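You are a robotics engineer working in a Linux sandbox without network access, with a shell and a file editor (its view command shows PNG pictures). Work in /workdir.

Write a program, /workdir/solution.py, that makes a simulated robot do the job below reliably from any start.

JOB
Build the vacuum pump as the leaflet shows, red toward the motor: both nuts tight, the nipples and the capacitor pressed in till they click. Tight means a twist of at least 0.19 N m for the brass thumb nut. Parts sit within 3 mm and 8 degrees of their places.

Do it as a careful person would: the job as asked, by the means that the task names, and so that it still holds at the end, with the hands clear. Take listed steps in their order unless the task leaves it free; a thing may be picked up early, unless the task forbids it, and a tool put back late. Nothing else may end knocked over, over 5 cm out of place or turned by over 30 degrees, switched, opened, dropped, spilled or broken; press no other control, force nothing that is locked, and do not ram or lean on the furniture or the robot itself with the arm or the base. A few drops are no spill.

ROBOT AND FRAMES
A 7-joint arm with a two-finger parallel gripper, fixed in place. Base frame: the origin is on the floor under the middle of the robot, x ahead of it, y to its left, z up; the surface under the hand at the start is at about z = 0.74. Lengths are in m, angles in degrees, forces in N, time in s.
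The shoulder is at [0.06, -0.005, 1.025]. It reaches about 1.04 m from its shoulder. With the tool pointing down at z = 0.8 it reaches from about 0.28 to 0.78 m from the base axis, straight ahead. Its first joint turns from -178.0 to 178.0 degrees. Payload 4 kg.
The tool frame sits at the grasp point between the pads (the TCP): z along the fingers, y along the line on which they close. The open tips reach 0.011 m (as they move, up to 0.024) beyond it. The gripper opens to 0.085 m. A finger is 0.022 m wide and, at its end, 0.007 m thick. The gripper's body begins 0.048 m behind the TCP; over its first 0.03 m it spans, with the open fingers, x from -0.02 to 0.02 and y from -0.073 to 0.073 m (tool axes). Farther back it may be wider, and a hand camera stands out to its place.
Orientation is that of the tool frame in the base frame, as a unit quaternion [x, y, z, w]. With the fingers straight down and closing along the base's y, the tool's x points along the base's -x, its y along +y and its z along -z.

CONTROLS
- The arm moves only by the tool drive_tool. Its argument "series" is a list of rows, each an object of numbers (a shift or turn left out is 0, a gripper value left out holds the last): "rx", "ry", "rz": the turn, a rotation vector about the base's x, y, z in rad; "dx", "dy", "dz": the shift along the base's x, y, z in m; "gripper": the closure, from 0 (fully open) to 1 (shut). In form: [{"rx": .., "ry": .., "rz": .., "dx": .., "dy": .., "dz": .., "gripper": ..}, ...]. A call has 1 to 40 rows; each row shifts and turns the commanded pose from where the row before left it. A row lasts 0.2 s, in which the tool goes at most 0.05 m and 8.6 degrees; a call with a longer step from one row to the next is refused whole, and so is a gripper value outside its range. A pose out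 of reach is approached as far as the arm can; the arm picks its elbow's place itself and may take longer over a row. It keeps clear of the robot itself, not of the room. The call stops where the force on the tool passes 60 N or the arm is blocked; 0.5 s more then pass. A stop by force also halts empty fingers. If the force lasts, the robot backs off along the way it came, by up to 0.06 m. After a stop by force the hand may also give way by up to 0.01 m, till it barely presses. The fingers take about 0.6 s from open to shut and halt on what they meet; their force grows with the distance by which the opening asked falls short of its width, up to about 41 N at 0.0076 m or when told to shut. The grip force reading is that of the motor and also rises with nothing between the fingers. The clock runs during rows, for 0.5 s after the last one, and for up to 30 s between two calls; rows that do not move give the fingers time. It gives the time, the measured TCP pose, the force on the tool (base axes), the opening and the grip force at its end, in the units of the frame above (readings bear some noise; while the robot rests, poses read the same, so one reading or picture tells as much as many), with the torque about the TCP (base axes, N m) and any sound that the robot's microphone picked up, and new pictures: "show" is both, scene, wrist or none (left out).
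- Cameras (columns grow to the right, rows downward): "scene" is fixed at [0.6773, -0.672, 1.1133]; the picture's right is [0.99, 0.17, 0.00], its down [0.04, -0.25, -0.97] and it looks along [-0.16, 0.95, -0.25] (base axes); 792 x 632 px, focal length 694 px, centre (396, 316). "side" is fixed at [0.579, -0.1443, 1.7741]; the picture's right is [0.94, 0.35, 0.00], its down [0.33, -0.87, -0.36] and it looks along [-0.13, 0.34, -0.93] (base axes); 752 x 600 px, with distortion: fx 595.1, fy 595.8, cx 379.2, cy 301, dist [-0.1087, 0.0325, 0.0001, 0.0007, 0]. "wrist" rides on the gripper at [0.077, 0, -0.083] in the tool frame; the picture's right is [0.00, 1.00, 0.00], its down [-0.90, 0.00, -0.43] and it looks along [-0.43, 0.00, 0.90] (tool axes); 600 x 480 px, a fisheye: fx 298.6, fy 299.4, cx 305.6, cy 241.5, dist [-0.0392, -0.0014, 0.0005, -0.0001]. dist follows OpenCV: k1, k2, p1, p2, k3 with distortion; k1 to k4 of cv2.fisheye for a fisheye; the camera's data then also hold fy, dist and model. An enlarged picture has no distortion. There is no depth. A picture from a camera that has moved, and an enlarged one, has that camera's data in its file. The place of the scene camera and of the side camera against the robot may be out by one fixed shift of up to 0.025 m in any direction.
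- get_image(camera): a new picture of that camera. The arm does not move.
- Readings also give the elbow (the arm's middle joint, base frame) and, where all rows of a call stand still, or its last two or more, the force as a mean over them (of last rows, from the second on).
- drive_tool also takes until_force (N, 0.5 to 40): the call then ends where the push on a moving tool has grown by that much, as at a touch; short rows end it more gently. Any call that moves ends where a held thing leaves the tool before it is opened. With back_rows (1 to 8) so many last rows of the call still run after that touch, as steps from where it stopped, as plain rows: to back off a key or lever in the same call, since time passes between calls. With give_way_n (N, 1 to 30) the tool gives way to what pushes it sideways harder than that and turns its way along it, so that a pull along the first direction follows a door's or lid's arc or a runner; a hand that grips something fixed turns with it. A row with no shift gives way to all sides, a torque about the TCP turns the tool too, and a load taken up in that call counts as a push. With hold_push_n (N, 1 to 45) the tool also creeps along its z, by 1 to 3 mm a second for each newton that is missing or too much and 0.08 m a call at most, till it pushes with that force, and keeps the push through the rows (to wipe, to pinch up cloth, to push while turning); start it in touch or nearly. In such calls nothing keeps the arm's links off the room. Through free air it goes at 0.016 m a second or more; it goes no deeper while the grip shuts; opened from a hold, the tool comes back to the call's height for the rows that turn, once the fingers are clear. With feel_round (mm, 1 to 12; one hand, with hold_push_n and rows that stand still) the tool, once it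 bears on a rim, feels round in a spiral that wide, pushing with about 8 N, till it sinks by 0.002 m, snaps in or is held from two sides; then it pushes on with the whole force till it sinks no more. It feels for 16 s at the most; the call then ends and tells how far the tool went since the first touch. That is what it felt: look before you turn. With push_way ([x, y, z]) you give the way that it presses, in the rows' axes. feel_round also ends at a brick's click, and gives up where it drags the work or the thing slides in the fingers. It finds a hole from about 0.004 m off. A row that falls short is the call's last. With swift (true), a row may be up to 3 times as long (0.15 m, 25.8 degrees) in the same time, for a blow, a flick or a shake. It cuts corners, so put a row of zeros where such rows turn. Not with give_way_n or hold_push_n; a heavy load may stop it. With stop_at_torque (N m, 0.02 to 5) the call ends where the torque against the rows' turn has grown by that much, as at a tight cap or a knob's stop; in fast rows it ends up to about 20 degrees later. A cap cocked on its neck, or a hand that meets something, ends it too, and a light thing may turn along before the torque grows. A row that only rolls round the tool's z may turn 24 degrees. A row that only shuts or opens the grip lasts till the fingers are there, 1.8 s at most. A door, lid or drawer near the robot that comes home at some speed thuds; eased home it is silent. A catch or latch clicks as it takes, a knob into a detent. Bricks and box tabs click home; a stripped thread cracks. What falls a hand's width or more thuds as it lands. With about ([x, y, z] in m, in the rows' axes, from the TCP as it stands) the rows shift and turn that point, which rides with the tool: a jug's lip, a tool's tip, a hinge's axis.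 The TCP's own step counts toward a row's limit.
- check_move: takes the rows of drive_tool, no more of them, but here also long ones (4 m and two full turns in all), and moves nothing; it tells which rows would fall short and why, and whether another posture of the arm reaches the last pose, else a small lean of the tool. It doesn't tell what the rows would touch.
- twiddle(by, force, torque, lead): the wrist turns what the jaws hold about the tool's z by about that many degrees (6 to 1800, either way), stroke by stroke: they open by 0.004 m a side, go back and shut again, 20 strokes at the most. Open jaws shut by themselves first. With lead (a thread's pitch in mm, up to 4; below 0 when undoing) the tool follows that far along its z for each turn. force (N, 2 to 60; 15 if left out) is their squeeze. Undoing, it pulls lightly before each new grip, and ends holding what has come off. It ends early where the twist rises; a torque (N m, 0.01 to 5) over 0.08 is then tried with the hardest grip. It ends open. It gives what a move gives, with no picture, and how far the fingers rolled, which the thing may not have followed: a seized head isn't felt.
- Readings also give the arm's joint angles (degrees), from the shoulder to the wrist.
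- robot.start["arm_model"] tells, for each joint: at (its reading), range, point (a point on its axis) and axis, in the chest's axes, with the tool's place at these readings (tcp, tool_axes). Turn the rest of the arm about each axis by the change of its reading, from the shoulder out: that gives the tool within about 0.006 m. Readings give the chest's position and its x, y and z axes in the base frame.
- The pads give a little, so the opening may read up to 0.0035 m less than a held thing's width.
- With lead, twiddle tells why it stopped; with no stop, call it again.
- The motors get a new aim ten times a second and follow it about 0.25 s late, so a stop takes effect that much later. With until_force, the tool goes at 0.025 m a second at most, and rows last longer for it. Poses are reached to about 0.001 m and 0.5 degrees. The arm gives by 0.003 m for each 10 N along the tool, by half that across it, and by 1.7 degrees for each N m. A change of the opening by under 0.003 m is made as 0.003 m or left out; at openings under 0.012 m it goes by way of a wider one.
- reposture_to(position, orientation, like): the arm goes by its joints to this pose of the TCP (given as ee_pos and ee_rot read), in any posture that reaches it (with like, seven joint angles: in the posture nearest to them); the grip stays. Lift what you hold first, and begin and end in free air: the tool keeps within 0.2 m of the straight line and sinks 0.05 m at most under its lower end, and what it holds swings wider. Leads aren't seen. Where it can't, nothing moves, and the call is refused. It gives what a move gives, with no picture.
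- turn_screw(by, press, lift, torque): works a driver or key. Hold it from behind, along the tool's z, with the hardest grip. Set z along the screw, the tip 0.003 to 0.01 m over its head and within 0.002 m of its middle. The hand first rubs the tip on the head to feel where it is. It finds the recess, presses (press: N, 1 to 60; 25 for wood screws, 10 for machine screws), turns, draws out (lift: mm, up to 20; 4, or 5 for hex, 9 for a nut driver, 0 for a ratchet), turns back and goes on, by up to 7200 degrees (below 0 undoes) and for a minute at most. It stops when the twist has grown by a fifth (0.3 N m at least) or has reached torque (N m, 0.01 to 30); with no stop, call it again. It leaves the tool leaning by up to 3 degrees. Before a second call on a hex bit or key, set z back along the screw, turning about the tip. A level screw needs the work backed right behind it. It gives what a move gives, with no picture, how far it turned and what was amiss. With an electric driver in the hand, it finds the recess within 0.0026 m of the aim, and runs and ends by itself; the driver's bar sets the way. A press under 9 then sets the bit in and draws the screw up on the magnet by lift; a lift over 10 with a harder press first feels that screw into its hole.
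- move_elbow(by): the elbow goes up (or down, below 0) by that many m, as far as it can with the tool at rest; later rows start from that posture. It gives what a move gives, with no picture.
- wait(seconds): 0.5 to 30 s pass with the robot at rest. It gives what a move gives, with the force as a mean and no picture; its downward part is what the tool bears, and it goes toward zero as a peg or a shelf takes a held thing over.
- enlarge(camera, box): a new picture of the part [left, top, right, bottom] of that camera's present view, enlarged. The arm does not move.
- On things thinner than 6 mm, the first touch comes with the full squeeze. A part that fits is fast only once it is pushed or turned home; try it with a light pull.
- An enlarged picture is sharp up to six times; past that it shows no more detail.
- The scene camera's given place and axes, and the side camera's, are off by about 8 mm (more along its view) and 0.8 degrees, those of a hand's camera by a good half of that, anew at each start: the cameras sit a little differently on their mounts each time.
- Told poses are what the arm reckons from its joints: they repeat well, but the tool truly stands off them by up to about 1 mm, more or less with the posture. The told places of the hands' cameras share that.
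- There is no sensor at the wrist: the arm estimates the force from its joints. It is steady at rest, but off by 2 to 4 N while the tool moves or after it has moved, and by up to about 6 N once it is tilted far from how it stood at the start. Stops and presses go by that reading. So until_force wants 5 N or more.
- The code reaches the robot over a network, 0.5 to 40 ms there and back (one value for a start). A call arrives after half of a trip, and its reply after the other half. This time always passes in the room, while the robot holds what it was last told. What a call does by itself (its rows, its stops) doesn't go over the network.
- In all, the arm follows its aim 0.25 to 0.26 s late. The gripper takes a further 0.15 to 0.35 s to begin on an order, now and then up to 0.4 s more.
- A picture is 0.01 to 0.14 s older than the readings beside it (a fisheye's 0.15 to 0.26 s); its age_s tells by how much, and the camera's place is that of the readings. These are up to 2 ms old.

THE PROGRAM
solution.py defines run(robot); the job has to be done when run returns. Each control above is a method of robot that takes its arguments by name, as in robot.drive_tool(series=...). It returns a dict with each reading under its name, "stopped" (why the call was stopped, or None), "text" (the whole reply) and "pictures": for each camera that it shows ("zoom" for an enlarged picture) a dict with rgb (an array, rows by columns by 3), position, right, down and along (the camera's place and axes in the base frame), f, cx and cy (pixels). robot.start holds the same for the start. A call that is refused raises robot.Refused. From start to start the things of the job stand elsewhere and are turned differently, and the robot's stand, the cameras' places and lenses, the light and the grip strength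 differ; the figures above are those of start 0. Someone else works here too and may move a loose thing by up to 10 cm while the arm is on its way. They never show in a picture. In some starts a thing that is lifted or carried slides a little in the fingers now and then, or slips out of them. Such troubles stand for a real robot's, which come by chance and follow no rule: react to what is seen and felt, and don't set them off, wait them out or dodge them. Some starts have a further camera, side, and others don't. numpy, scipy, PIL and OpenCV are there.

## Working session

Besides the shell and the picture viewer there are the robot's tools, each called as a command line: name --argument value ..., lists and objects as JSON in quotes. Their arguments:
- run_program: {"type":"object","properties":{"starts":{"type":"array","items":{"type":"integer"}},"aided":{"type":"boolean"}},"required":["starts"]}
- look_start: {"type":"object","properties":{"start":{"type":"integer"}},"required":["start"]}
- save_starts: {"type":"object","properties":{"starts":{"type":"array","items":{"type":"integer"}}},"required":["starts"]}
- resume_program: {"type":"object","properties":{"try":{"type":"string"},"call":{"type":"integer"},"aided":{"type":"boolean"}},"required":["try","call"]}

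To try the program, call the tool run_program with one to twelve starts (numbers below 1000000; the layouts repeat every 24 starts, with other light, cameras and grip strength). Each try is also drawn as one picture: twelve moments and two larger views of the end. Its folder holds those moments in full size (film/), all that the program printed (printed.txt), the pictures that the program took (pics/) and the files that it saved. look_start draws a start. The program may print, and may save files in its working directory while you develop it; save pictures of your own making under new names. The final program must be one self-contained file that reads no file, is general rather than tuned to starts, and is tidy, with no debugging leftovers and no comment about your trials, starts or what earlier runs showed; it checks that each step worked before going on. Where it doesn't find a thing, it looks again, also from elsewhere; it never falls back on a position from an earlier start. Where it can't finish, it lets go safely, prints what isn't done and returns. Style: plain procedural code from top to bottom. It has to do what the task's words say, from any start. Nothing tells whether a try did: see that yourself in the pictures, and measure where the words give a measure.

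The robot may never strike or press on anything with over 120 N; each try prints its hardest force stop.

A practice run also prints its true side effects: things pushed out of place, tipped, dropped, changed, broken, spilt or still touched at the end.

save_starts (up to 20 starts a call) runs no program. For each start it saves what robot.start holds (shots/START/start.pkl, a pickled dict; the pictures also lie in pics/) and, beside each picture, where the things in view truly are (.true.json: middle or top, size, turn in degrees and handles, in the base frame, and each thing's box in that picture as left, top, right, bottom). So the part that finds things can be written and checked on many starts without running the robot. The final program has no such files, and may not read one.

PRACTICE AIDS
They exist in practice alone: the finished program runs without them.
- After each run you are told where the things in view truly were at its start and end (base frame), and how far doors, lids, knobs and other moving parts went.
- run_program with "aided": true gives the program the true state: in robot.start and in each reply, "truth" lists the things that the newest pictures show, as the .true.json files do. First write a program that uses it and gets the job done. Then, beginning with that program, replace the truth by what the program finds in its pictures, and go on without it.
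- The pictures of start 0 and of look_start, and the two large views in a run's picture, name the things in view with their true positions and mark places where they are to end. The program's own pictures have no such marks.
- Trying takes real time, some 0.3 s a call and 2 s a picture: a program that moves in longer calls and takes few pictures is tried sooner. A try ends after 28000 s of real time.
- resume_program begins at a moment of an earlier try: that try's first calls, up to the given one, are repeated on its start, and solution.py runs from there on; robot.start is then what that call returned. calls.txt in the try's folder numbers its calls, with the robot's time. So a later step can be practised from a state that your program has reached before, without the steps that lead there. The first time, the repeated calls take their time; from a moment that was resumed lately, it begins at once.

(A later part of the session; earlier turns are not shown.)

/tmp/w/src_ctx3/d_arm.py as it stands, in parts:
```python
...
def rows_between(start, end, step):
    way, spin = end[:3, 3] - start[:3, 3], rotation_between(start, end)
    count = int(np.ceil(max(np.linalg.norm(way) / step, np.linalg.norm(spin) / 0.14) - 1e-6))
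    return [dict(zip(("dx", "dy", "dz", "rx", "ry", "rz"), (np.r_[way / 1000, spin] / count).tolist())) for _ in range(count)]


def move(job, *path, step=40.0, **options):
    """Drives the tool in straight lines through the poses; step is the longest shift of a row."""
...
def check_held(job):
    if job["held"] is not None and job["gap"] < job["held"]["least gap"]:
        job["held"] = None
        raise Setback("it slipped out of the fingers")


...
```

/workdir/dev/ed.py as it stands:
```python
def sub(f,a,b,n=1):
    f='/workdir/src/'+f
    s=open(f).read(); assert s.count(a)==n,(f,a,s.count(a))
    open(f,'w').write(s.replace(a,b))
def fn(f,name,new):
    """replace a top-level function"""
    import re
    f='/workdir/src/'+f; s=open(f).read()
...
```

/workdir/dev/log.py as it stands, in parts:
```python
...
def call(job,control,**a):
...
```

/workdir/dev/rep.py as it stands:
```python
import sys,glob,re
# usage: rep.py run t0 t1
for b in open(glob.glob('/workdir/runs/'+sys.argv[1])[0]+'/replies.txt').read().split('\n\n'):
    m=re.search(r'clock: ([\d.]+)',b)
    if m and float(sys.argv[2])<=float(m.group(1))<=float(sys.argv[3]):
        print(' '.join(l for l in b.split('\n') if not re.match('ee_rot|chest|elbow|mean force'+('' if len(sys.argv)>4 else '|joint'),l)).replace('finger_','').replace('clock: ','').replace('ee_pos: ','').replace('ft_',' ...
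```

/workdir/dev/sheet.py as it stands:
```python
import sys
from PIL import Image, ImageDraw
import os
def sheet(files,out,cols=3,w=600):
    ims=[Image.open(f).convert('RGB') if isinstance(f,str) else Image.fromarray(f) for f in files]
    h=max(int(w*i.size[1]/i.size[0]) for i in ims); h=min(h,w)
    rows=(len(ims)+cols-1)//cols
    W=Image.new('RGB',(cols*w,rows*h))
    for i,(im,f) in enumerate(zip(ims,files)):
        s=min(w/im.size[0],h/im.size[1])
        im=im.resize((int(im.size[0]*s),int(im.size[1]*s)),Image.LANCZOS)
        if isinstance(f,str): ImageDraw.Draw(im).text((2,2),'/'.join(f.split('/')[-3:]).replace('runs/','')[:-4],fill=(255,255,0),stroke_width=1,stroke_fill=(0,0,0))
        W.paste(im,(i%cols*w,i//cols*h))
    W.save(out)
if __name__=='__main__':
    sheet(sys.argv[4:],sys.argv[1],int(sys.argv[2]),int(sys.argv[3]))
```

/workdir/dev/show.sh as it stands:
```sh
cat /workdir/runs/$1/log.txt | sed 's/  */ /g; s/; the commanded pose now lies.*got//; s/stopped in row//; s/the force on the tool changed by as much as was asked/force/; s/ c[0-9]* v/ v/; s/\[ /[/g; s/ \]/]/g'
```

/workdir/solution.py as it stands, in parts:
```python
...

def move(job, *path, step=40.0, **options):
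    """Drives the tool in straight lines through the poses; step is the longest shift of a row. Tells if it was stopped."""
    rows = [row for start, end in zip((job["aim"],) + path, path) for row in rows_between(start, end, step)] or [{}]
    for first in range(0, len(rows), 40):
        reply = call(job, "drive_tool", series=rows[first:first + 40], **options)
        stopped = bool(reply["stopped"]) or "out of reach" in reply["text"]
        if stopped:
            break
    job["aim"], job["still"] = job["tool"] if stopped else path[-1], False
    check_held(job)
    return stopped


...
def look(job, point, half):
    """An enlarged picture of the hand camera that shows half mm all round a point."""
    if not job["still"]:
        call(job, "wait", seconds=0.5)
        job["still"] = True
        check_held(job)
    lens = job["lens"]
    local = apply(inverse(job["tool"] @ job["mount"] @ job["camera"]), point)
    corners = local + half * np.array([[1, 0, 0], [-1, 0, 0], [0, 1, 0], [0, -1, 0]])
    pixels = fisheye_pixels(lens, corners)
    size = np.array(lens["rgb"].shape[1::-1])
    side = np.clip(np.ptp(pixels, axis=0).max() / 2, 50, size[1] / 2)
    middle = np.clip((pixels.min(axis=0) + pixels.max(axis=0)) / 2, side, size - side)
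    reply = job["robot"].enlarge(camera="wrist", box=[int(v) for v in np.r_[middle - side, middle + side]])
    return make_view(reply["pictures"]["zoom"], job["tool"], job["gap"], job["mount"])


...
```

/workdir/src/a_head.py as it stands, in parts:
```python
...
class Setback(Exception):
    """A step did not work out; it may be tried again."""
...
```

View /tmp/w/a.png

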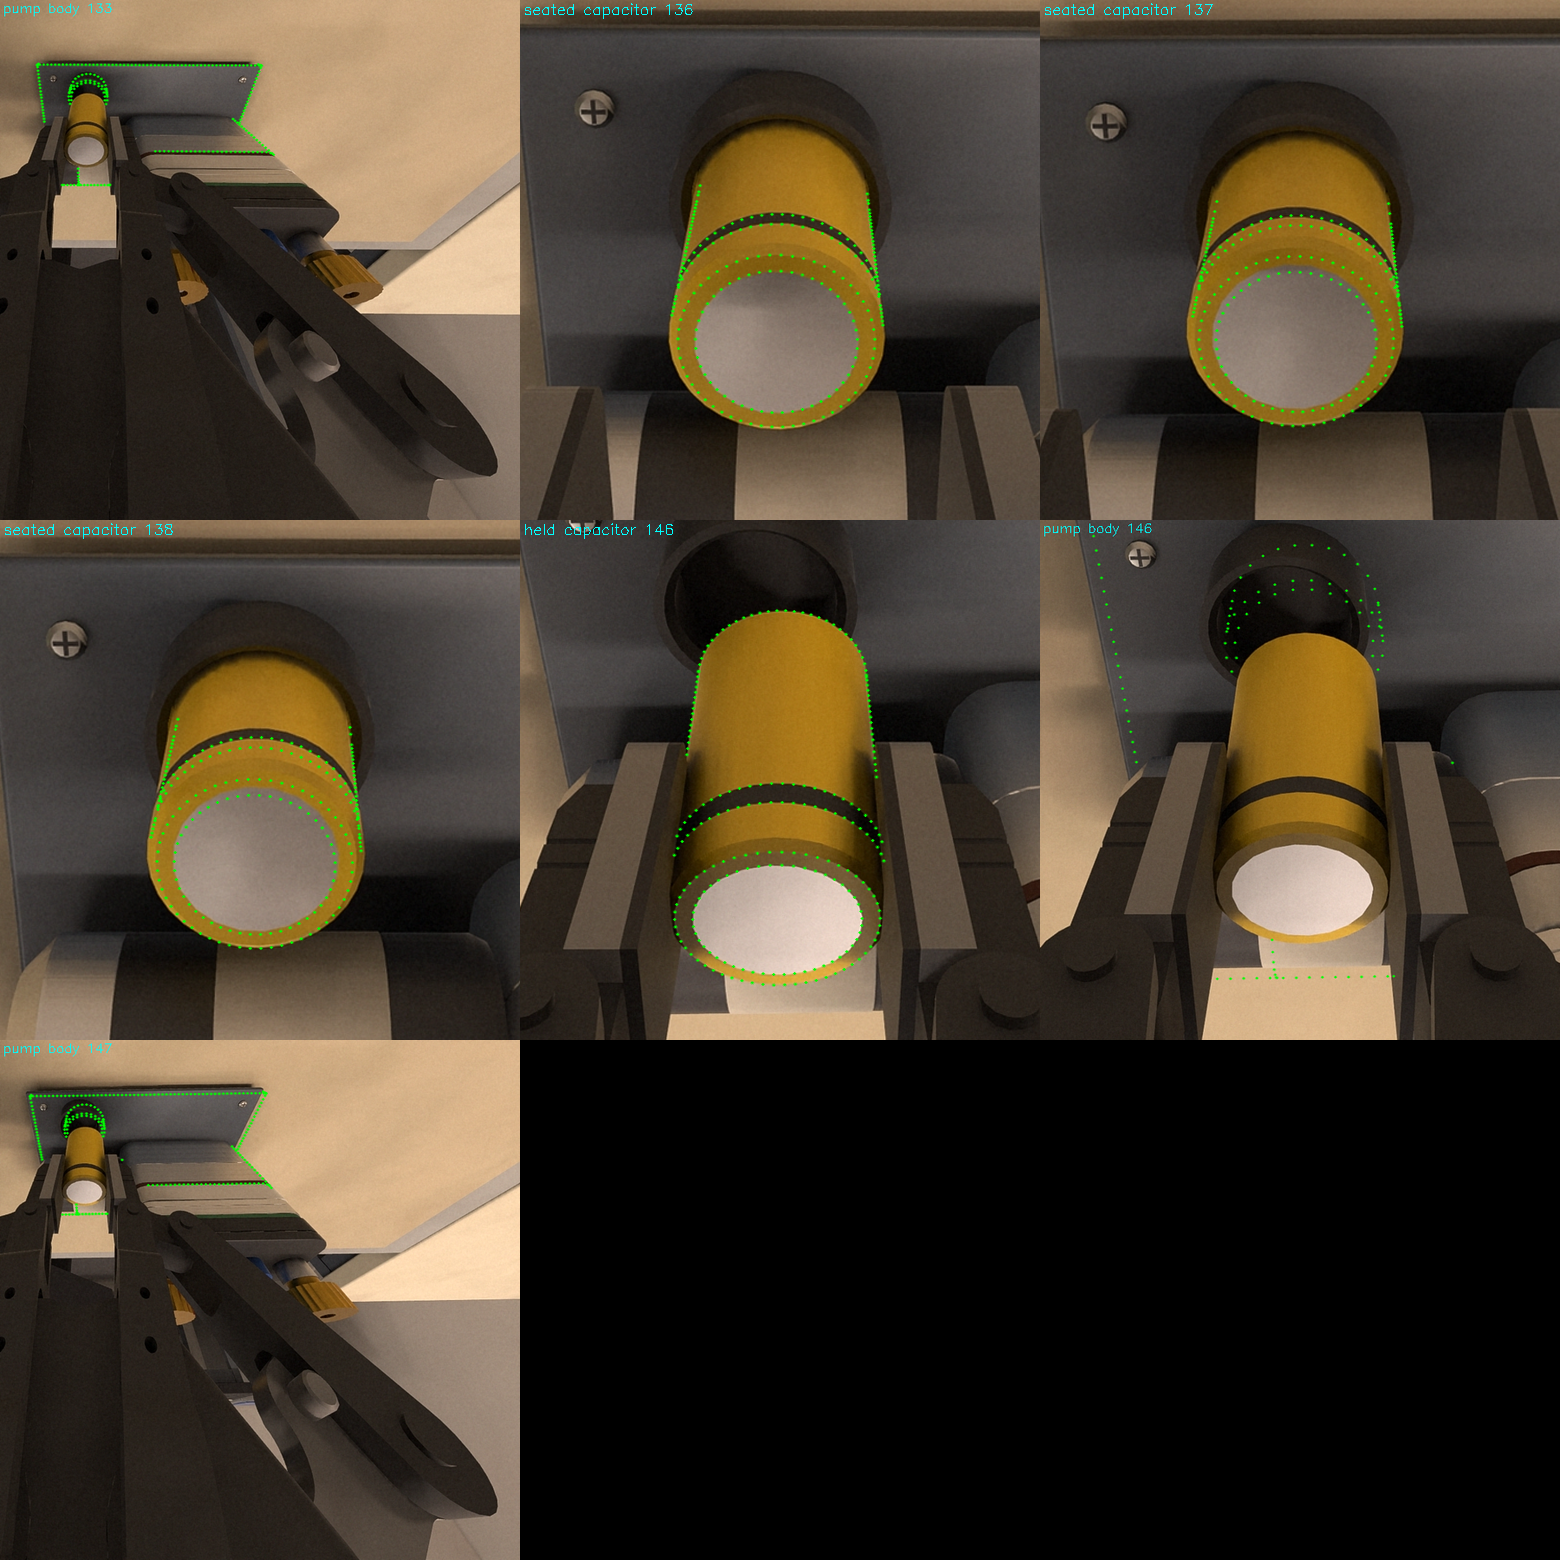

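```bash
cd /workdir && sh dev/show.sh 023_start48 | head -2 | cut -c1-200; sh dev/show.sh 023_start48 | grep -E " pump |press|inspect" | awk -F'[[ ]' '$2>=900 && $2<=1500' | cut -c1-100; for s in 49 50 51 53; do echo == $s; sh dev/show.sh 023_start$s | head -1 | cut -c1-60; sh dev/show.sh 023_start$s | grep -A40 "STEP 14" | grep -E " pump |press|inspect|down" | cut -c1-100; done
```

```text
[58 v12] [564.67 242.67 749.32 0. 0. -45.] [-2.83 2.39 6.33 -0.04 0. -0.04] [-2.07 182.01 -4.82 -0.01 -0.01 0.33]
[58 v12] STEP 0 piston
[954 v103] inspect 0.9 0.9 [0.09 -0.19 -0.25 -1.14 0.23 -0.01]
[1033 v112] pump 0.84 [0.51 0.19 0.31 -0. -0.05 -0.2]
[1041 v112] press 24 131.08 [-6.4 -5.5 21.] True
[1046 v113] inspect 0.85 0.85 [0.27 0.81 0.63 -0.34 0.08 0.]
[1105 v122] pump 0.82 [0.32 -0.05 0.24 0.01 0.07 -0.16]
[1112 v122] press 24 131.48 [-5.5 -4.5 22.4] False
[1118 v123] inspect 0.8 0.8 [0.11 1.41 0.72 0.42 0.2 0.01]
[1125 v123] pressed 2.52 [0. -0.5 0.8] 8.0
[1126 v123] press 34 141.28 [-8.1 -3.4 30.8] True
[1133 v124] inspect 0.81 0.81 [0.24 0.84 -0.36 -0.47 -0.08 0.]
[1191 v133] pump 0.59 [0.34 0.61 0.04 0.01 0.01 -0.1]
[1202 v135] pump 0.61 [0.26 1.08 0.11 0.02 0.01 -0.15]
[1207 v135] press 24 64.88 [-6.6 -3.9 23.2] False
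[1213 v136] inspect 0.77 0.77 [0.02 -0.02 4.1 -1.64 0.05 0.]
[1220 v136] pressed 5.34 [-1.4 -1.6 1.7] 7.0
[1222 v136] press 34 84.78 [-4.4 -3.4 25.] False
[1224 v136] press 45 81.38 [-12.3 -10.6 44.9] True
[1229 v137] inspect 0.37 0.37 [0.02 -0.05 -2.46 -0.18 -0.33 -0.]
[1235 v138] inspect 0.35 0.35 [0.23 0.08 -2.52 0.1 -0.94 0.01]
[1272 v145] pump 0.2 [-1.35 0.12 0.02 -0. 0. 0.]
[1284 v147] pump 0.21 [-0.01 0.91 0.37 0.01 -0. 0.02]
[1292 v149] pump 0.22 [-1.48 0.93 0.42 0.01 0.02 -0.04]
[1299 v151] pump 0.21 [0.74 0.51 0.18 0. -0. 0.01]
[1306 v153] pump 0.21 [0.21 0.98 0.25 0.01 -0. 0.02]
[1314 v155] pump 0.22 [0.96 0.85 0.11 0. -0.01 -0.03]
[1360 v161] pump 0.3 [-2.16 1.06 -0.32 -0.01 0. -0.05]
[1367 v163] pump 0.31 [-2.43 1.09 -0.24 0. -0. -0.06]
[1376 v165] pump 0.2 [0.05 1.19 0.06 0. -0. 0.02]
[1384 v167] pump 0.22 [0.08 1.48 0.2 0.01 -0. -0.03]
[1394 v169] pump 0.32 [-2.4 0.81 -0.3 -0. -0. -0.]
[1402 v171] pump 0.18 [-0.52 1.63 0. 0. 0. 0.04]
[1449 v177] pump 0.34 [-2.57 0.74 -0.27 -0.01 0.01 0.07]
[1458 v179] pump 0.34 [-2.35 0.79 -0.21 -0.01 0.01 0.05]
[1468 v181] pump 0.32 [-2.34 0.99 -0.29 -0. -0. 0.01]
[1476 v183] pump 0.23 [-1.7 2.1 0.16 0.01 -0. -0.05]
[1488 v184] inspect 0.45 0.45 [-2.43 0.2 2.22 0.56 -0.21 0.02]
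[1495 v185] inspect 0.41 0.41 [-2.31 0.12 2.24 0.35 -0.17 0.01]
== 49
[54 v12] [458.89 278.45 748.55 0. 0. -44.94] [1.41 -4.19 -4.
[1194 v135] put down [97.72 36.28 12.42 12.48 89.49 -11.93] [-1.1 0.2 2.2]
[1233 v139] put down [119.21 10.78 0.69 0.4 -0.02 135.39] [-1.2 1.7 2.5]
[1264 v144] pump 0.64 [0.33 0.32 -0.1 0. -0. -0.16]
[1269 v144] down [-0.66 1.55 8.11] [-2.8 -0.3 6.1]
[1270 v144] down [-0.66 1.55 8.11] [-2.8 -0.3 6.1]
[1272 v144] press 24 60.45 [-5.7 -4.8 21.1] True
[1278 v145] inspect 0.82 0.82 [-0.09 0.03 -0.36 -1.4 -0.41 -0.03]
[1282 v145] PRINT The pump is built.
== 50
[52 v12] [565.03 313.23 749.74 0. 0. -44.97] [-0.52 0.22 0.8
[1287 v144] put down [140.42 -49.96 0.48 -0.22 0.14 165.58] [-1.4 -4. 0.2]
[1314 v149] pump 0.61 [-0.11 0.78 0.03 0.02 0.01 -0.08]
[1320 v149] down [-0.24 0.68 9.69] [-1.8 -0.8 3.6]
[1321 v149] down [-0.13 0.7 8.98] [-3.5 -2.1 9.6]
[1324 v151] pump 0.61 [0.18 0.78 0.01 0.02 0. -0.07]
[1329 v151] down [-0.16 1.16 9.41] [-2. -1.2 2.9]
[1330 v151] down [-0.01 1.3 8.11] [-2.5 -0.3 9.]
[1333 v153] pump 0.61 [0.35 0.89 0.13 0.02 0.01 -0.08]
[1337 v153] down [-0.34 0.8 9.3] [-0.8 0.5 0.1]
[1338 v153] down [-0.46 1.14 8.99] [-2.8 0.3 5.6]
[1341 v155] pump 0.61 [-0.03 0.65 -0.04 0.02 -0. -0.06]
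== 51
[55 v12] [529.11 207.84 749.91 0. 0. -44.94] [-4.93 -2.15 4.
[1221 v146] put down [98.16 35.37 12.21 15.48 88.64 -7.53] [1.1 1.3 -2.8]
[1261 v150] put down [120.4 9.85 1.09 0.46 -0.01 104.75] [-1.5 1.6 0.3]
[1288 v155] pump 0.62 [-0.12 0.63 -0.14 0.02 -0. -0.04]
[1292 v155] down [-0.9 1.3 7.14] [0.5 2.4 3.1]
[1294 v155] press 24 60.99 [-5. -0.3 24.1] True
[1299 v156] inspect 0.83 0.83 [-0.53 0.12 -0.4 -1.36 -0.5 -0.]
[1304 v156] PRINT The pump is built.
== 53
[56 v12] [600.4 277.66 749.56 0. 0. -45.03] [4.69 1.01 4.04 
[1203 v142] put down [121.81 -84.77 12.71 119.53 16.05 -119.46] [0.6 0.5 0.1]
[1244 v146] put down [80.12 -89.8 0.43 0.55 -0.28 164.93] [1.3 -0.8 -2.2]
[1270 v151] pump 0.67 [-0.07 0.99 0.24 0.02 0. -0.11]
[1276 v151] down [-0.53 0.53 7.68] [-1.6 0. 2.5]
[1278 v151] press 24 61.54 [-8.4 -5.1 21.5] True
[1283 v152] inspect 0.82 0.82 [-0.18 0.12 0.05 -1.29 -0.38 -0.04]
[1288 v152] PRINT The pump is built.
```

View /workdir/runs/023_start48/film.png

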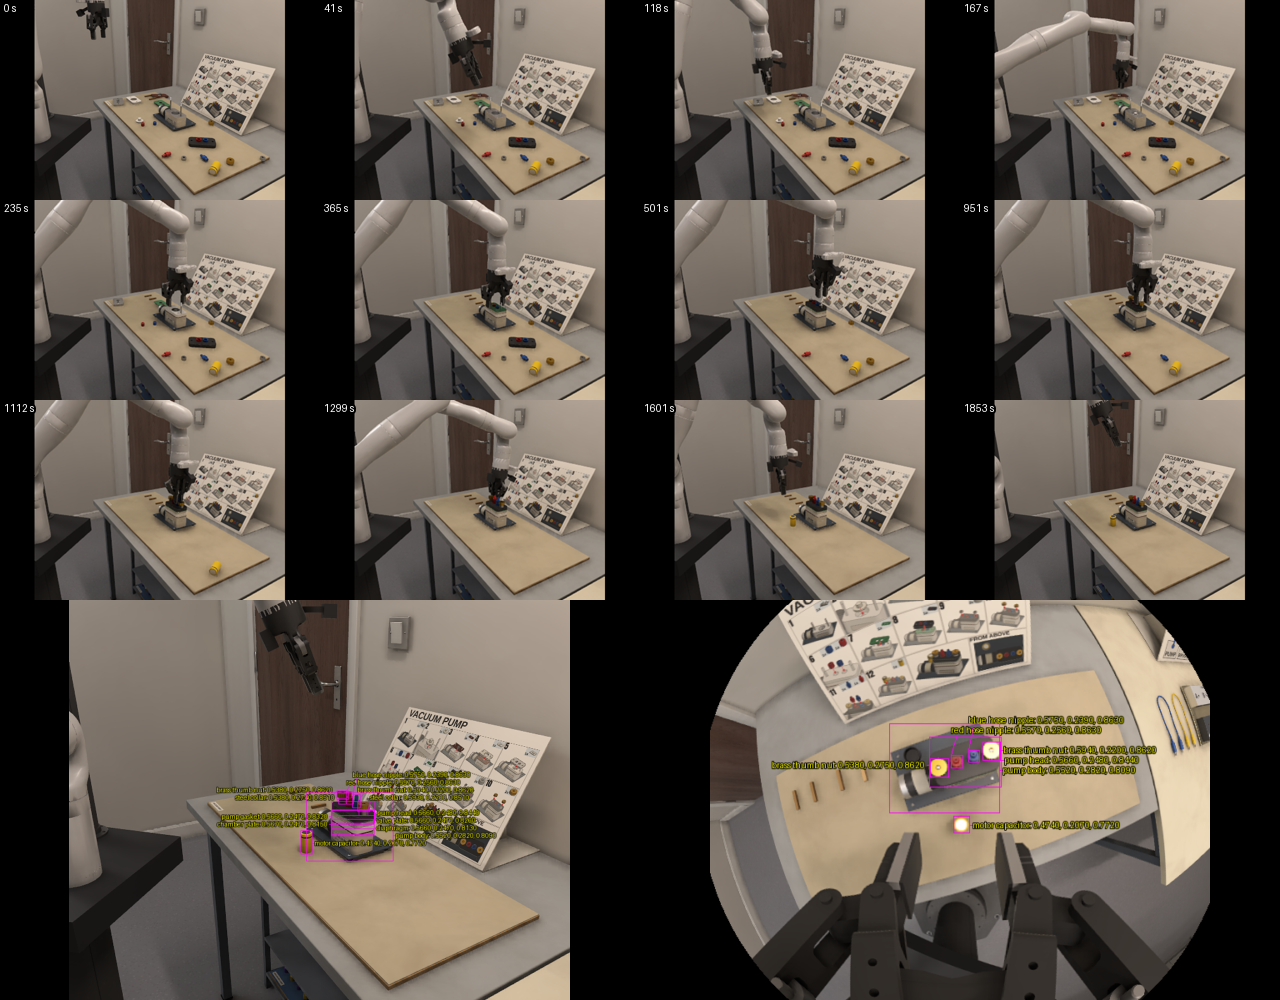

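```bash
cd /workdir && python3 dev/rep.py 023_start52 518 546 | cut -c1-260 | head -40; for s in 48 49 50 51 53; do sh dev/show.sh 023_start$s | sed -n '/STEP 6/,/STEP 7/p' | grep -E "gap|down|inspect" | cut -c1-80; done
```

```text
518.9 [0.4203 0.4786 0.7769] force: [-3.1 1.4 0.3] torque: [-0.35 -0.43 0.06] gap: 0.0659 force: 0.3
520.0 [0.4203 0.4785 0.7768] force: [-3.3 1.0 -0.5] torque: [-0.29 -0.43 0.04] gap: 0.054 force: 2.9
521.1 [0.4196 0.4783 0.8122] force: [-1.7 1.0 -0.2] torque: [-0.22 -0.21 0.0] gap: 0.054 force: 2.6
526.8 [0.5287 0.2768 0.8963] force: [-2.4 1.8 0.3] torque: [-0.36 -0.37 0.09] gap: 0.054 force: 2.4
527.8 [0.5288 0.2769 0.8965] force: [-2.4 2.0 0.1] torque: [-0.39 -0.36 0.09] gap: 0.054 force: 2.9
530.1 [0.5293 0.2772 0.8881] force: [-1.2 0.7 0.9] torque: [-0.17 -0.21 0.06] gap: 0.054 force: 3.2
532.5 [0.5292 0.2773 0.8697] force: [-1.0 0.1 -0.6] torque: [-0.16 -0.07 0.07] gap: 0.0536 force: 36.1 stopped in row 10: the force on the tool changed by as much as was asked; the commanded pose now lies on the row's line as far along as the tool got 
533.8 [0.5285 0.2766 0.8575] force: [-1.7 0.4 2.2] torque: [-0.1 -0.18 0.11] gap: 0.0533 force: 0.1 stopped in row 5: the held thing left the tool; the commanded pose is now the measured one 
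535.3 [0.5288 0.2766 0.896] force: [-1.5 0.2 0.6] torque: [-0.15 -0.24 0.09] gap: 0.0533 force: 0.1
536.4 [0.5287 0.2764 0.8955] force: [-3.0 -0.8 0.8] torque: [0.0 -0.35 0.14] gap: 0.0533 force: 0.1
537.4 [0.5287 0.2764 0.8956] force: [-2.8 -0.6 1.0] torque: [-0.02 -0.32 0.14] gap: 0.0533 force: 0.1
542.0 [0.4499 0.1985 0.7968] force: [-1.8 1.1 3.1] torque: [-0.26 -0.15 0.11] gap: 0.0533 force: 0.0
543.0 [0.45 0.1987 0.7973] force: [-1.7 1.1 3.2] torque: [-0.26 -0.13 0.11] gap: 0.0533 force: 0.0
544.2 [0.4499 0.1986 0.7972] force: [-1.7 0.9 3.2] torque: [-0.24 -0.14 0.12] gap: 0.0533 force: 0.2
[350 v64] gap 54.1 54
[364 v66] down [-0.55 -0.25 2.94] [1.1 -1.2 0.3]
[369 v67] inspect 0.91 0.91 [0.02 -0.07 0.82 -0.04 0.01 -0.33]
[382 v71] gap 54.0 54
[396 v73] down [0.18 -0.28 35.94] [-0.9 0.3 -0.9]
[399 v73] down [-0.24 0.02 2.94] [-0.7 1.7 1.1]
[403 v74] inspect 0.82 0.82 [0.13 -0.74 0.32 -0.23 0.05 0.12]
[376 v67] gap 54.0 54
[392 v69] down [-0.38 0.08 2.06] [-2.3 -0.9 1.2]
[396 v70] inspect 0.93 0.93 [0.33 0.1 0.63 0.02 -0.1 -0.24]
[377 v70] gap 53.6 54
[392 v72] down [0.2 -0.25 2.36] [-0.4 -0.6 -1.2]
[397 v73] inspect 0.9 0.9 [0.26 -0.18 0.78 -0.14 0.07 -0.47]
[335 v64] gap 54.0 54
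[348 v66] down [-0.44 0.02 2.69] [-1.2 -0.7 -0.3]
[353 v67] inspect 0.88 0.88 [0.15 0.29 0.78 -0.02 -0.02 -0.38]
```

```bash
cd /workdir && for s in 48 49 50 51 53; do sh dev/show.sh 023_start$s | sed -n '/STEP 10/,/STEP 12/p' | grep -E "twiddle|inspect" | cut -c1-130; done; grep -B1 -A8 "rose to the torque" runs/023_start49/replies.txt | head -30 | cut -c1-300
```

```text
[532 v95] inspect 0.9 0.9 [0.01 0.13 6.24 0.03 0.05 -0.]
[598 v95] twiddle 840.0 None -2.62 [0.5 -2. 0.2]
[670 v95] twiddle 1740.0 None -5.32 [-0.7 -2.7 0.2]
[722 v95] twiddle 2165.0 the twist at the wrist rose to the torque asked for -6.52 [0.6 -1.2 -0.7]
[725 v96] inspect 0.91 0.91 [0.08 0.09 0.22 -0.46 0.08 -0.]
[758 v102] inspect 0.9 0.9 [0.15 0.17 6.29 0.08 0.1 0.]
[826 v102] twiddle 840.0 None -1.97 [0.8 0. 0.3]
[898 v102] twiddle 1740.0 None -4.27 [-1.1 -3.1 -0.7]
[951 v102] twiddle 2165.0 the twist at the wrist rose to the torque asked for -4.87 [-0.4 -2.1 -0.3]
[954 v103] inspect 0.9 0.9 [0.09 -0.19 -0.25 -1.14 0.23 -0.01]
[540 v98] inspect 0.91 0.91 [0.2 -0.19 6.81 -0.25 -0.16 0.]
[605 v98] twiddle 840.0 None -2.31 [-0.6 0.1 -1.1]
[676 v98] twiddle 1740.0 None -4.11 [-1.8 0.1 1.3]
[728 v98] twiddle 2176.0 the twist at the wrist rose to the torque asked for -5.41 [-1.2 1.2 -0.2]
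[731 v99] inspect 0.92 0.92 [0.11 -0.2 0.42 0.07 -0.05 0.]
[762 v105] inspect 0.88 0.88 [0.09 -0.12 6.47 -0.52 -0.11 0.]
[832 v105] twiddle 850.0 None -2.08 [-0.6 -0.2 -0.7]
[891 v105] twiddle 1570.0 None -4.88 [-0.9 0.6 -0.4]
[968 v105] twiddle 2194.0 the twist at the wrist rose to the torque asked for -7.28 [0.1 -0.1 -0.6]
[972 v106] inspect 0.89 0.89 [0.17 -0.37 0.23 -0.86 0.09 -0.]
[562 v98] inspect 0.9 0.9 [0.13 -0.03 6.61 0.45 0.16 0.]
[626 v98] twiddle 820.0 None -1.11 [-0.4 0.9 -0.3]
[697 v98] twiddle 1720.0 None -2.91 [-2.9 0.5 -0.1]
[750 v98] twiddle 2170.0 the twist at the wrist rose to the torque asked for -3.61 [-0.7 0. 0.5]
[753 v99] inspect 0.91 0.91 [-0.01 0.35 -0.03 0.59 0.17 0.01]
[814 v109] inspect 0.88 0.88 [0.05 0.45 6.44 0.66 0. -0.]
[883 v109] twiddle 830.0 None -1.74 [-1.3 0.8 -0.6]
[955 v109] twiddle 1720.0 None -3.14 [-0.7 -1. 0.4]
[1018 v109] twiddle 2164.0 the twist at the wrist rose to the torque asked for -3.14 [-1.3 -0.2 0.5]
[1022 v110] inspect 0.89 0.89 [0.13 0.03 0.46 -0.65 0.05 -0.]
[522 v97] inspect 0.92 0.92 [0.04 -0.25 6.34 -0.62 0.02 0.]
[589 v97] twiddle 850.0 None -2.91 [0. 0.5 0.3]
[660 v97] twiddle 1750.0 None -5.41 [0.2 0.3 0.]
[724 v97] twiddle 2189.0 the twist at the wrist rose to the torque asked for -6.41 [-0.4 0.1 -0.4]
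[728 v98] inspect 0.9 0.9 [0.04 -0.17 0.31 0.65 0.08 0.]
[763 v104] inspect 0.9 0.9 [-0. 0.05 6.81 -0.48 -0.01 0.]
[830 v104] twiddle 850.0 None -1.88 [-0.2 1.2 0.2]
[902 v104] twiddle 1750.0 None -4.48 [0.6 0.8 -1.]
[955 v104] twiddle 2186.0 the twist at the wrist rose to the torque asked for -5.78 [1.8 0.4 -1.3]
[958 v105] inspect 0.87 0.87 [0.13 0.16 0.54 -0.16 0.03 -0.]
[517 v97] inspect 0.89 0.89 [0.14 0.04 6.65 -0.15 -0.11 -0.]
[583 v97] twiddle 820.0 None -2.77 [-1. 1. 0.]
[655 v97] twiddle 1720.0 None -4.67 [-1. -0.2 0.8]
[710 v97] twiddle 2182.0 the twist at the wrist rose to the torque asked for -6.27 [-0.8 0. -1.9]
[713 v98] inspect 0.92 0.92 [-0.01 0.37 0.49 0.85 0.08 0.]
[768 v111] inspect 0.88 0.88 [0.12 0.17 6.56 0.3 0.06 0.]
[834 v111] twiddle 820.0 None -3.97 [-1. 0.3 0.1]
[906 v111] twiddle 1730.0 None -6.97 [-1.2 0.3 -0.7]
[959 v111] twiddle 2174.0 the twist at the wrist rose to the torque asked for -7.97 [-1.7 -0.5 -0.3]
[962 v112] inspect 0.85 0.85 [-0. -0.29 0.08 -0.87 0.11 -0.]
strokes: 5
stopped: the twist at the wrist rose to the torque asked for 

clock: 729.1
ee_pos: [0.4308, 0.3059, 0.9153]
ee_rot: [0.857, -0.515, 0.002, -0.001]
ft_force: [-0.8, 0.1, -0.5]
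ft_torque: [0.0, -0.04, -0.08]
finger_gap: 0.036
finger_force: 0.0
--
strokes: 7
stopped: the twist at the wrist rose to the torque asked for 

clock: 969.3
ee_pos: [0.4866, 0.2503, 0.913]
ee_rot: [0.854, -0.52, 0.002, 0.006]
ft_force: [-0.2, -0.7, 1.1]
ft_torque: [0.1, -0.05, -0.27]
finger_gap: 0.0369
finger_force: 0.1
```

```bash
cd /workdir && for d in runs/02[0-3]_*; do r=$(basename $d); t=$(sh dev/show.sh $r | sed -n '/STEP 6/,/STEP 7/p' | grep -E " gap " | head -1 | sed 's/^\[\([0-9]*\).*/\1/'); [ -n "$t" ] && echo $r $(python3 dev/rep.py $r $((t-1)) $((t+16)) | sed 's/.*gap: \([0-9.]*\) force: \([0-9.]*\).*/\1:\2/' | sed 's/0\.0//' | tr '\n' ' '); done
```

```text
020_start1 54:2.3 536:1.8 536:2.1 536:2.0 536:2.4 536:2.1 536:2.1 536:1.9
020_start2 655:0.0 541:3.3 541:3.9 541:3.4 541:3.7 541:3.2 541:3.8 541:3.8 541:4.1
020_start3 663:0.0 541:4.2 541:4.1 541:4.6 541:3.8 541:3.8 541:3.7 541:3.9 624:0.0
020_start6 664:0.0 54:5.0 54:4.2 54:4.9 54:4.6 54:4.4 54:4.5 54:4.8 54:4.5 535:4.5
020_start8 541:3.0 541:2.8 541:2.9 541:2.8 541:2.3 541:3.2 541:2.3 627:0.1 627:0.0 627:0.0
021_start10 538:2.2 538:1.8 538:2.0 538:1.6 538:2.1 538:2.9 624:0.0 624:0.1 624:0.0 624:0.1
021_start11 539:3.1 539:3.2 539:3.3 539:3.4 539:3.8 539:3.0 539:2.9 539:3.5 623:0.0
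021_start3 541:2.4 541:2.4 541:2.7 541:2.9 541:2.6 541:2.3 541:6.7 624:0.1 624:0.0
021_start5 539:2.4 539:2.2 539:2.5 539:2.4 539:2.7 539:2.6 539:2.5 626:0.0 626:0.1
021_start8 541:3.2 541:3.0 541:2.5 541:2.0 541:2.4 541:3.0 627:0.0 627:0.1 627:0.1
021_start9 54:4.0 54:3.2 54:4.2 54:3.9 54:3.0 54:3.4 54:3.5 624:0.0 624:0.0
022_start0 661:0.1 54:1.8 54:2.1 54:2.5 54:2.1 54:2.1 536:2.7 625:0.0
022_start26 536:2.6 536:2.4 536:2.3 536:2.2 536:2.9 536:2.3 536:2.4 536:2.4
022_start30 655:0.1 535:2.7 535:2.8 605:0.0 456:0.1 456:0.1 605:0.1 605:0.0 605:0.2
022_start7 659:0.1 541:2.2 541:3.2 608:0.0 448:0.1 448:0.0 608:0.1 608:0.1 608:0.1
023_start48 541:2.6 541:1.9 541:2.2 541:2.8 541:2.8 541:3.0 541:2.4 541:3.0 627:0.2
023_start49 54:5.4 54:5.0 54:4.8 54:4.5 54:5.3 54:5.4 54:5.1 54:5.2 54:5.3
023_start50 54:3.8 54:3.0 54:3.7 54:2.8 54:3.9 54:3.6 54:2.8 54:3.0 54:4.1
023_start51 536:3.8 536:4.2 536:4.2 536:4.6 536:4.7 536:4.6 536:4.4 536:3.8 54:5.1
023_start52 54:2.9 54:2.6 54:2.4 54:2.9 54:3.2 536:36.1 533:0.1 533:0.1
023_start53 662:0.1 54:3.4 54:3.6 54:3.5 54:3.4 54:3.4 54:3.7 54:3.6 625:0.1 625:0.0
```

```bash
cd /workdir && cp -r src src_v23 && cat dev/ed.py && cat > /tmp/w/e1.py <<'EOF'
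exec(open('/workdir/dev/ed.py').read())
# a drop is also told by the robot
fn('d_arm','move','''def move(job, *path, step=40.0, **options):
    """Drives the tool in straight lines through the poses; step is the longest shift of a row. Tells if it was stopped."""
    rows = [row for start, end in zip((job["aim"],) + path, path) for row in rows_between(start, end, step)] or [{}]
    for first in range(0, len(rows), 40):
        reply = call(job, "drive_tool", series=rows[first:first + 40], **options)
        stopped = bool(reply["stopped"]) or "out of reach" in reply["text"]
        if stopped:
            break
    job["aim"], job["still"] = job["tool"] if stopped else path[-1], False
    check_held(job, reply)
    return stopped
''')
fn('d_arm','check_held','''def check_held(job, reply):
    if job["held"] is not None and (job["gap"] < job["held"]["least gap"] or "left the tool" in str(reply["stopped"])):
        job["held"] = None
        raise Setback("it slipped out of the fingers")
''')
sub('d_arm','''        call(job, "wait", seconds=0.5)
        job["still"] = True
        check_held(job)
''','''        job["still"] = True
        check_held(job, call(job, "wait", seconds=0.5))
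''')
EOF
cat dev/lib.py | head -40; grep -h "left the tool" -A1 runs/0[12]*/log.txt runs/0[12]*/*/log.txt 2>/dev/null | cut -c1-110 | head -40
```

```text
def sub(f,a,b,n=1):
    f='/workdir/src/'+f
    s=open(f).read(); assert s.count(a)==n,(f,a,s.count(a))
    open(f,'w').write(s.replace(a,b))
def fn(f,name,new):
    """replace a top-level function"""
    import re
    f='/workdir/src/'+f; s=open(f).read()
    m=re.search(r'^def %s\(.*?(?=^\n\n\S|^\n\n\Z|\Z)'%name,s,re.S|re.M); assert m,name
    open(f,'w').write(s[:m.start()]+new.strip('\n')+'\n'+s[m.end():])
import glob,json,os,sys,time,pickle
from PIL import Image
for _f in sorted(glob.glob('/workdir/src/*.py')): exec(compile(open(_f).read(),_f,'exec'))
sys.path.insert(0,'/workdir/dev')
from sheet import sheet
CAM0=pose_of((76.4,0.9,-83),np.c_[[0,1,0],[-.9026,0,-.4305],[-.4305,0,.9026]])
def load_raw(png,mount=np.eye(4),tool=None,gap=85):
    j=json.load(open(png[:-4]+'.json')); j['rgb']=np.array(Image.open(png).convert('RGB'))
    if tool is None: tool=pose_of(1000*np.array(j['position']),np.c_[j['right'],j['down'],j['along']])@inverse(CAM0)
    return make_view(j,tool,gap,mount)
def overlay(view,items,scale=1,others=(),gain=1.0):
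    im=np.clip(view['rgb']*gain,0,255).astype(np.uint8)
    if scale!=1: im=cv2.resize(im,None,fx=scale,fy=scale,interpolation=cv2.INTER_CUBIC)
    im=np.ascontiguousarray(im)
    for model,pose in items:
        p,t,n=edges_in_view(view,model,pose,others)
        for u in (project(view,apply(pose,p))+.5)*scale-.5:
            cv2.circle(im,(int(u[0]*16),int(u[1]*16)),14,(0,255,0),-1,cv2.LINE_AA,4)
    return im
def six(T): return np.round(np.r_[T[:3,3],np.degrees(Rotation.from_matrix(T[:3,:3]).as_rotvec())],2)
np.set_printoptions(suppress=True,linewidth=160)
def ring_report(pairs,model,reach=.8,xy=False):
    acc={}
    for view,pose in pairs:
        p,t,n=edges_in_view(view,model,pose)
        px,nr=edge_pixels(view,pose,p,t); span=max(3,reach/mm_per_pixel(view,pose[:3,3]))
        pl,w=find_steps(view,px,nr,span); R=pixel_rates(view,apply(pose,p),nr,pose)[:,:3]
        for k in np.unique(n):
            m=n==k; sh=model['shapes'][k//100]; F=np.eye(4) if sh['frame'] is None else sh['frame']
            l=apply(inverse(F),p[m]); d=l[:,:2]-sh['at']; o=unit(np.c_[d-np.clip(d,-sh['core'],sh['core']),np.zeros(m.sum())])
            r=R[m]@F[:3,:3]
            acc.setdefault(k,[]).append((np.c_[(r*o).sum(1),r[:,2],r[:,0],r[:,1]],pl[m],w[m],np.full(m.sum(),span)))
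    for k,v in sorted(acc.items()):
        J,pl,w,sp=map(np.concatenate,zip(*v))
        c=solve_steps(J,pl,w,sp,np.array([.1,.1]+[.1 if xy else 1e6]*2),np.zeros(4))
        off,wt=nearest_steps(pl,w,J@c,2.0)
        pr=model['shapes'][k//100]['profile'][k%50]
        print('  %4d n=%4d r %.2f->%.2f z %.2f->%.2f'%(k,len(J),pr[0],pr[0]+c[0],pr[1],pr[1]+c[1]),np.round(c[2:],2) if xy else '','support %.2f'%wt.mean())
def load(run,i,mount=None):
    d=glob.glob('/workdir/runs/%03d_*'%run)[0] if isinstance(run,int) else run
[389 c26 v79]   STOP stopped in row 3: the held thing left the tool; the commanded pose is now the measured on
[389 c26 v79]  SETBACK collar it slipped out of the fingers
--
[449 c29 v90]   STOP stopped in row 10: the held thing left the tool; the commanded pose is now the measured o
[449 c29 v90]  SETBACK collar it slipped out of the fingers
--
[151 c16 v34]   STOP stopped in row 4: the held thing left the tool; the commanded pose is now the measured on
[151 c16 v34]  SETBACK diaphragm it slipped out of the fingers
--
[420 c25 v78]   STOP stopped in row 13: the held thing left the tool; the commanded pose is now the measured o
[420 c25 v78]  SETBACK collar it slipped out of the fingers
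--
[514 c53 v94]   STOP stopped in row 13: the held thing left the tool; the commanded pose is now the measured o
[514 c53 v94]  SETBACK nut it slipped out of the fingers
--
[763 c65 v128]   STOP stopped in row 4: the held thing left the tool; the commanded pose is now the measured o
[763 c65 v128]  SETBACK capacitor it slipped out of the fingers
--
[263 c39 v46]   STOP stopped in row 6: the held thing left the tool; the commanded pose is now the measured on
[263 c39 v46]  SETBACK valve plate it slipped out of the fingers
--
[473 c51 v81]   STOP stopped in row 5: the held thing left the tool; the commanded pose is now the measured on
[473 c51 v81]  SETBACK collar it slipped out of the fingers
--
[330 c41 v63]   STOP stopped in row 5: the held thing left the tool; the commanded pose is now the measured on
[330 c41 v63]  SETBACK valve plate it slipped out of the fingers
--
[316 c39 v61]   STOP stopped in row 3: the held thing left the tool; the commanded pose is now the measured on
[316 c39 v61]  SETBACK red valve it slipped out of the fingers
--
[534 c59 v96]   STOP stopped in row 5: the held thing left the tool; the commanded pose is now the measured on
[534 c59 v96]    down [-0.47 -1.28  8.54] [-1.7  0.4  2.2]
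```

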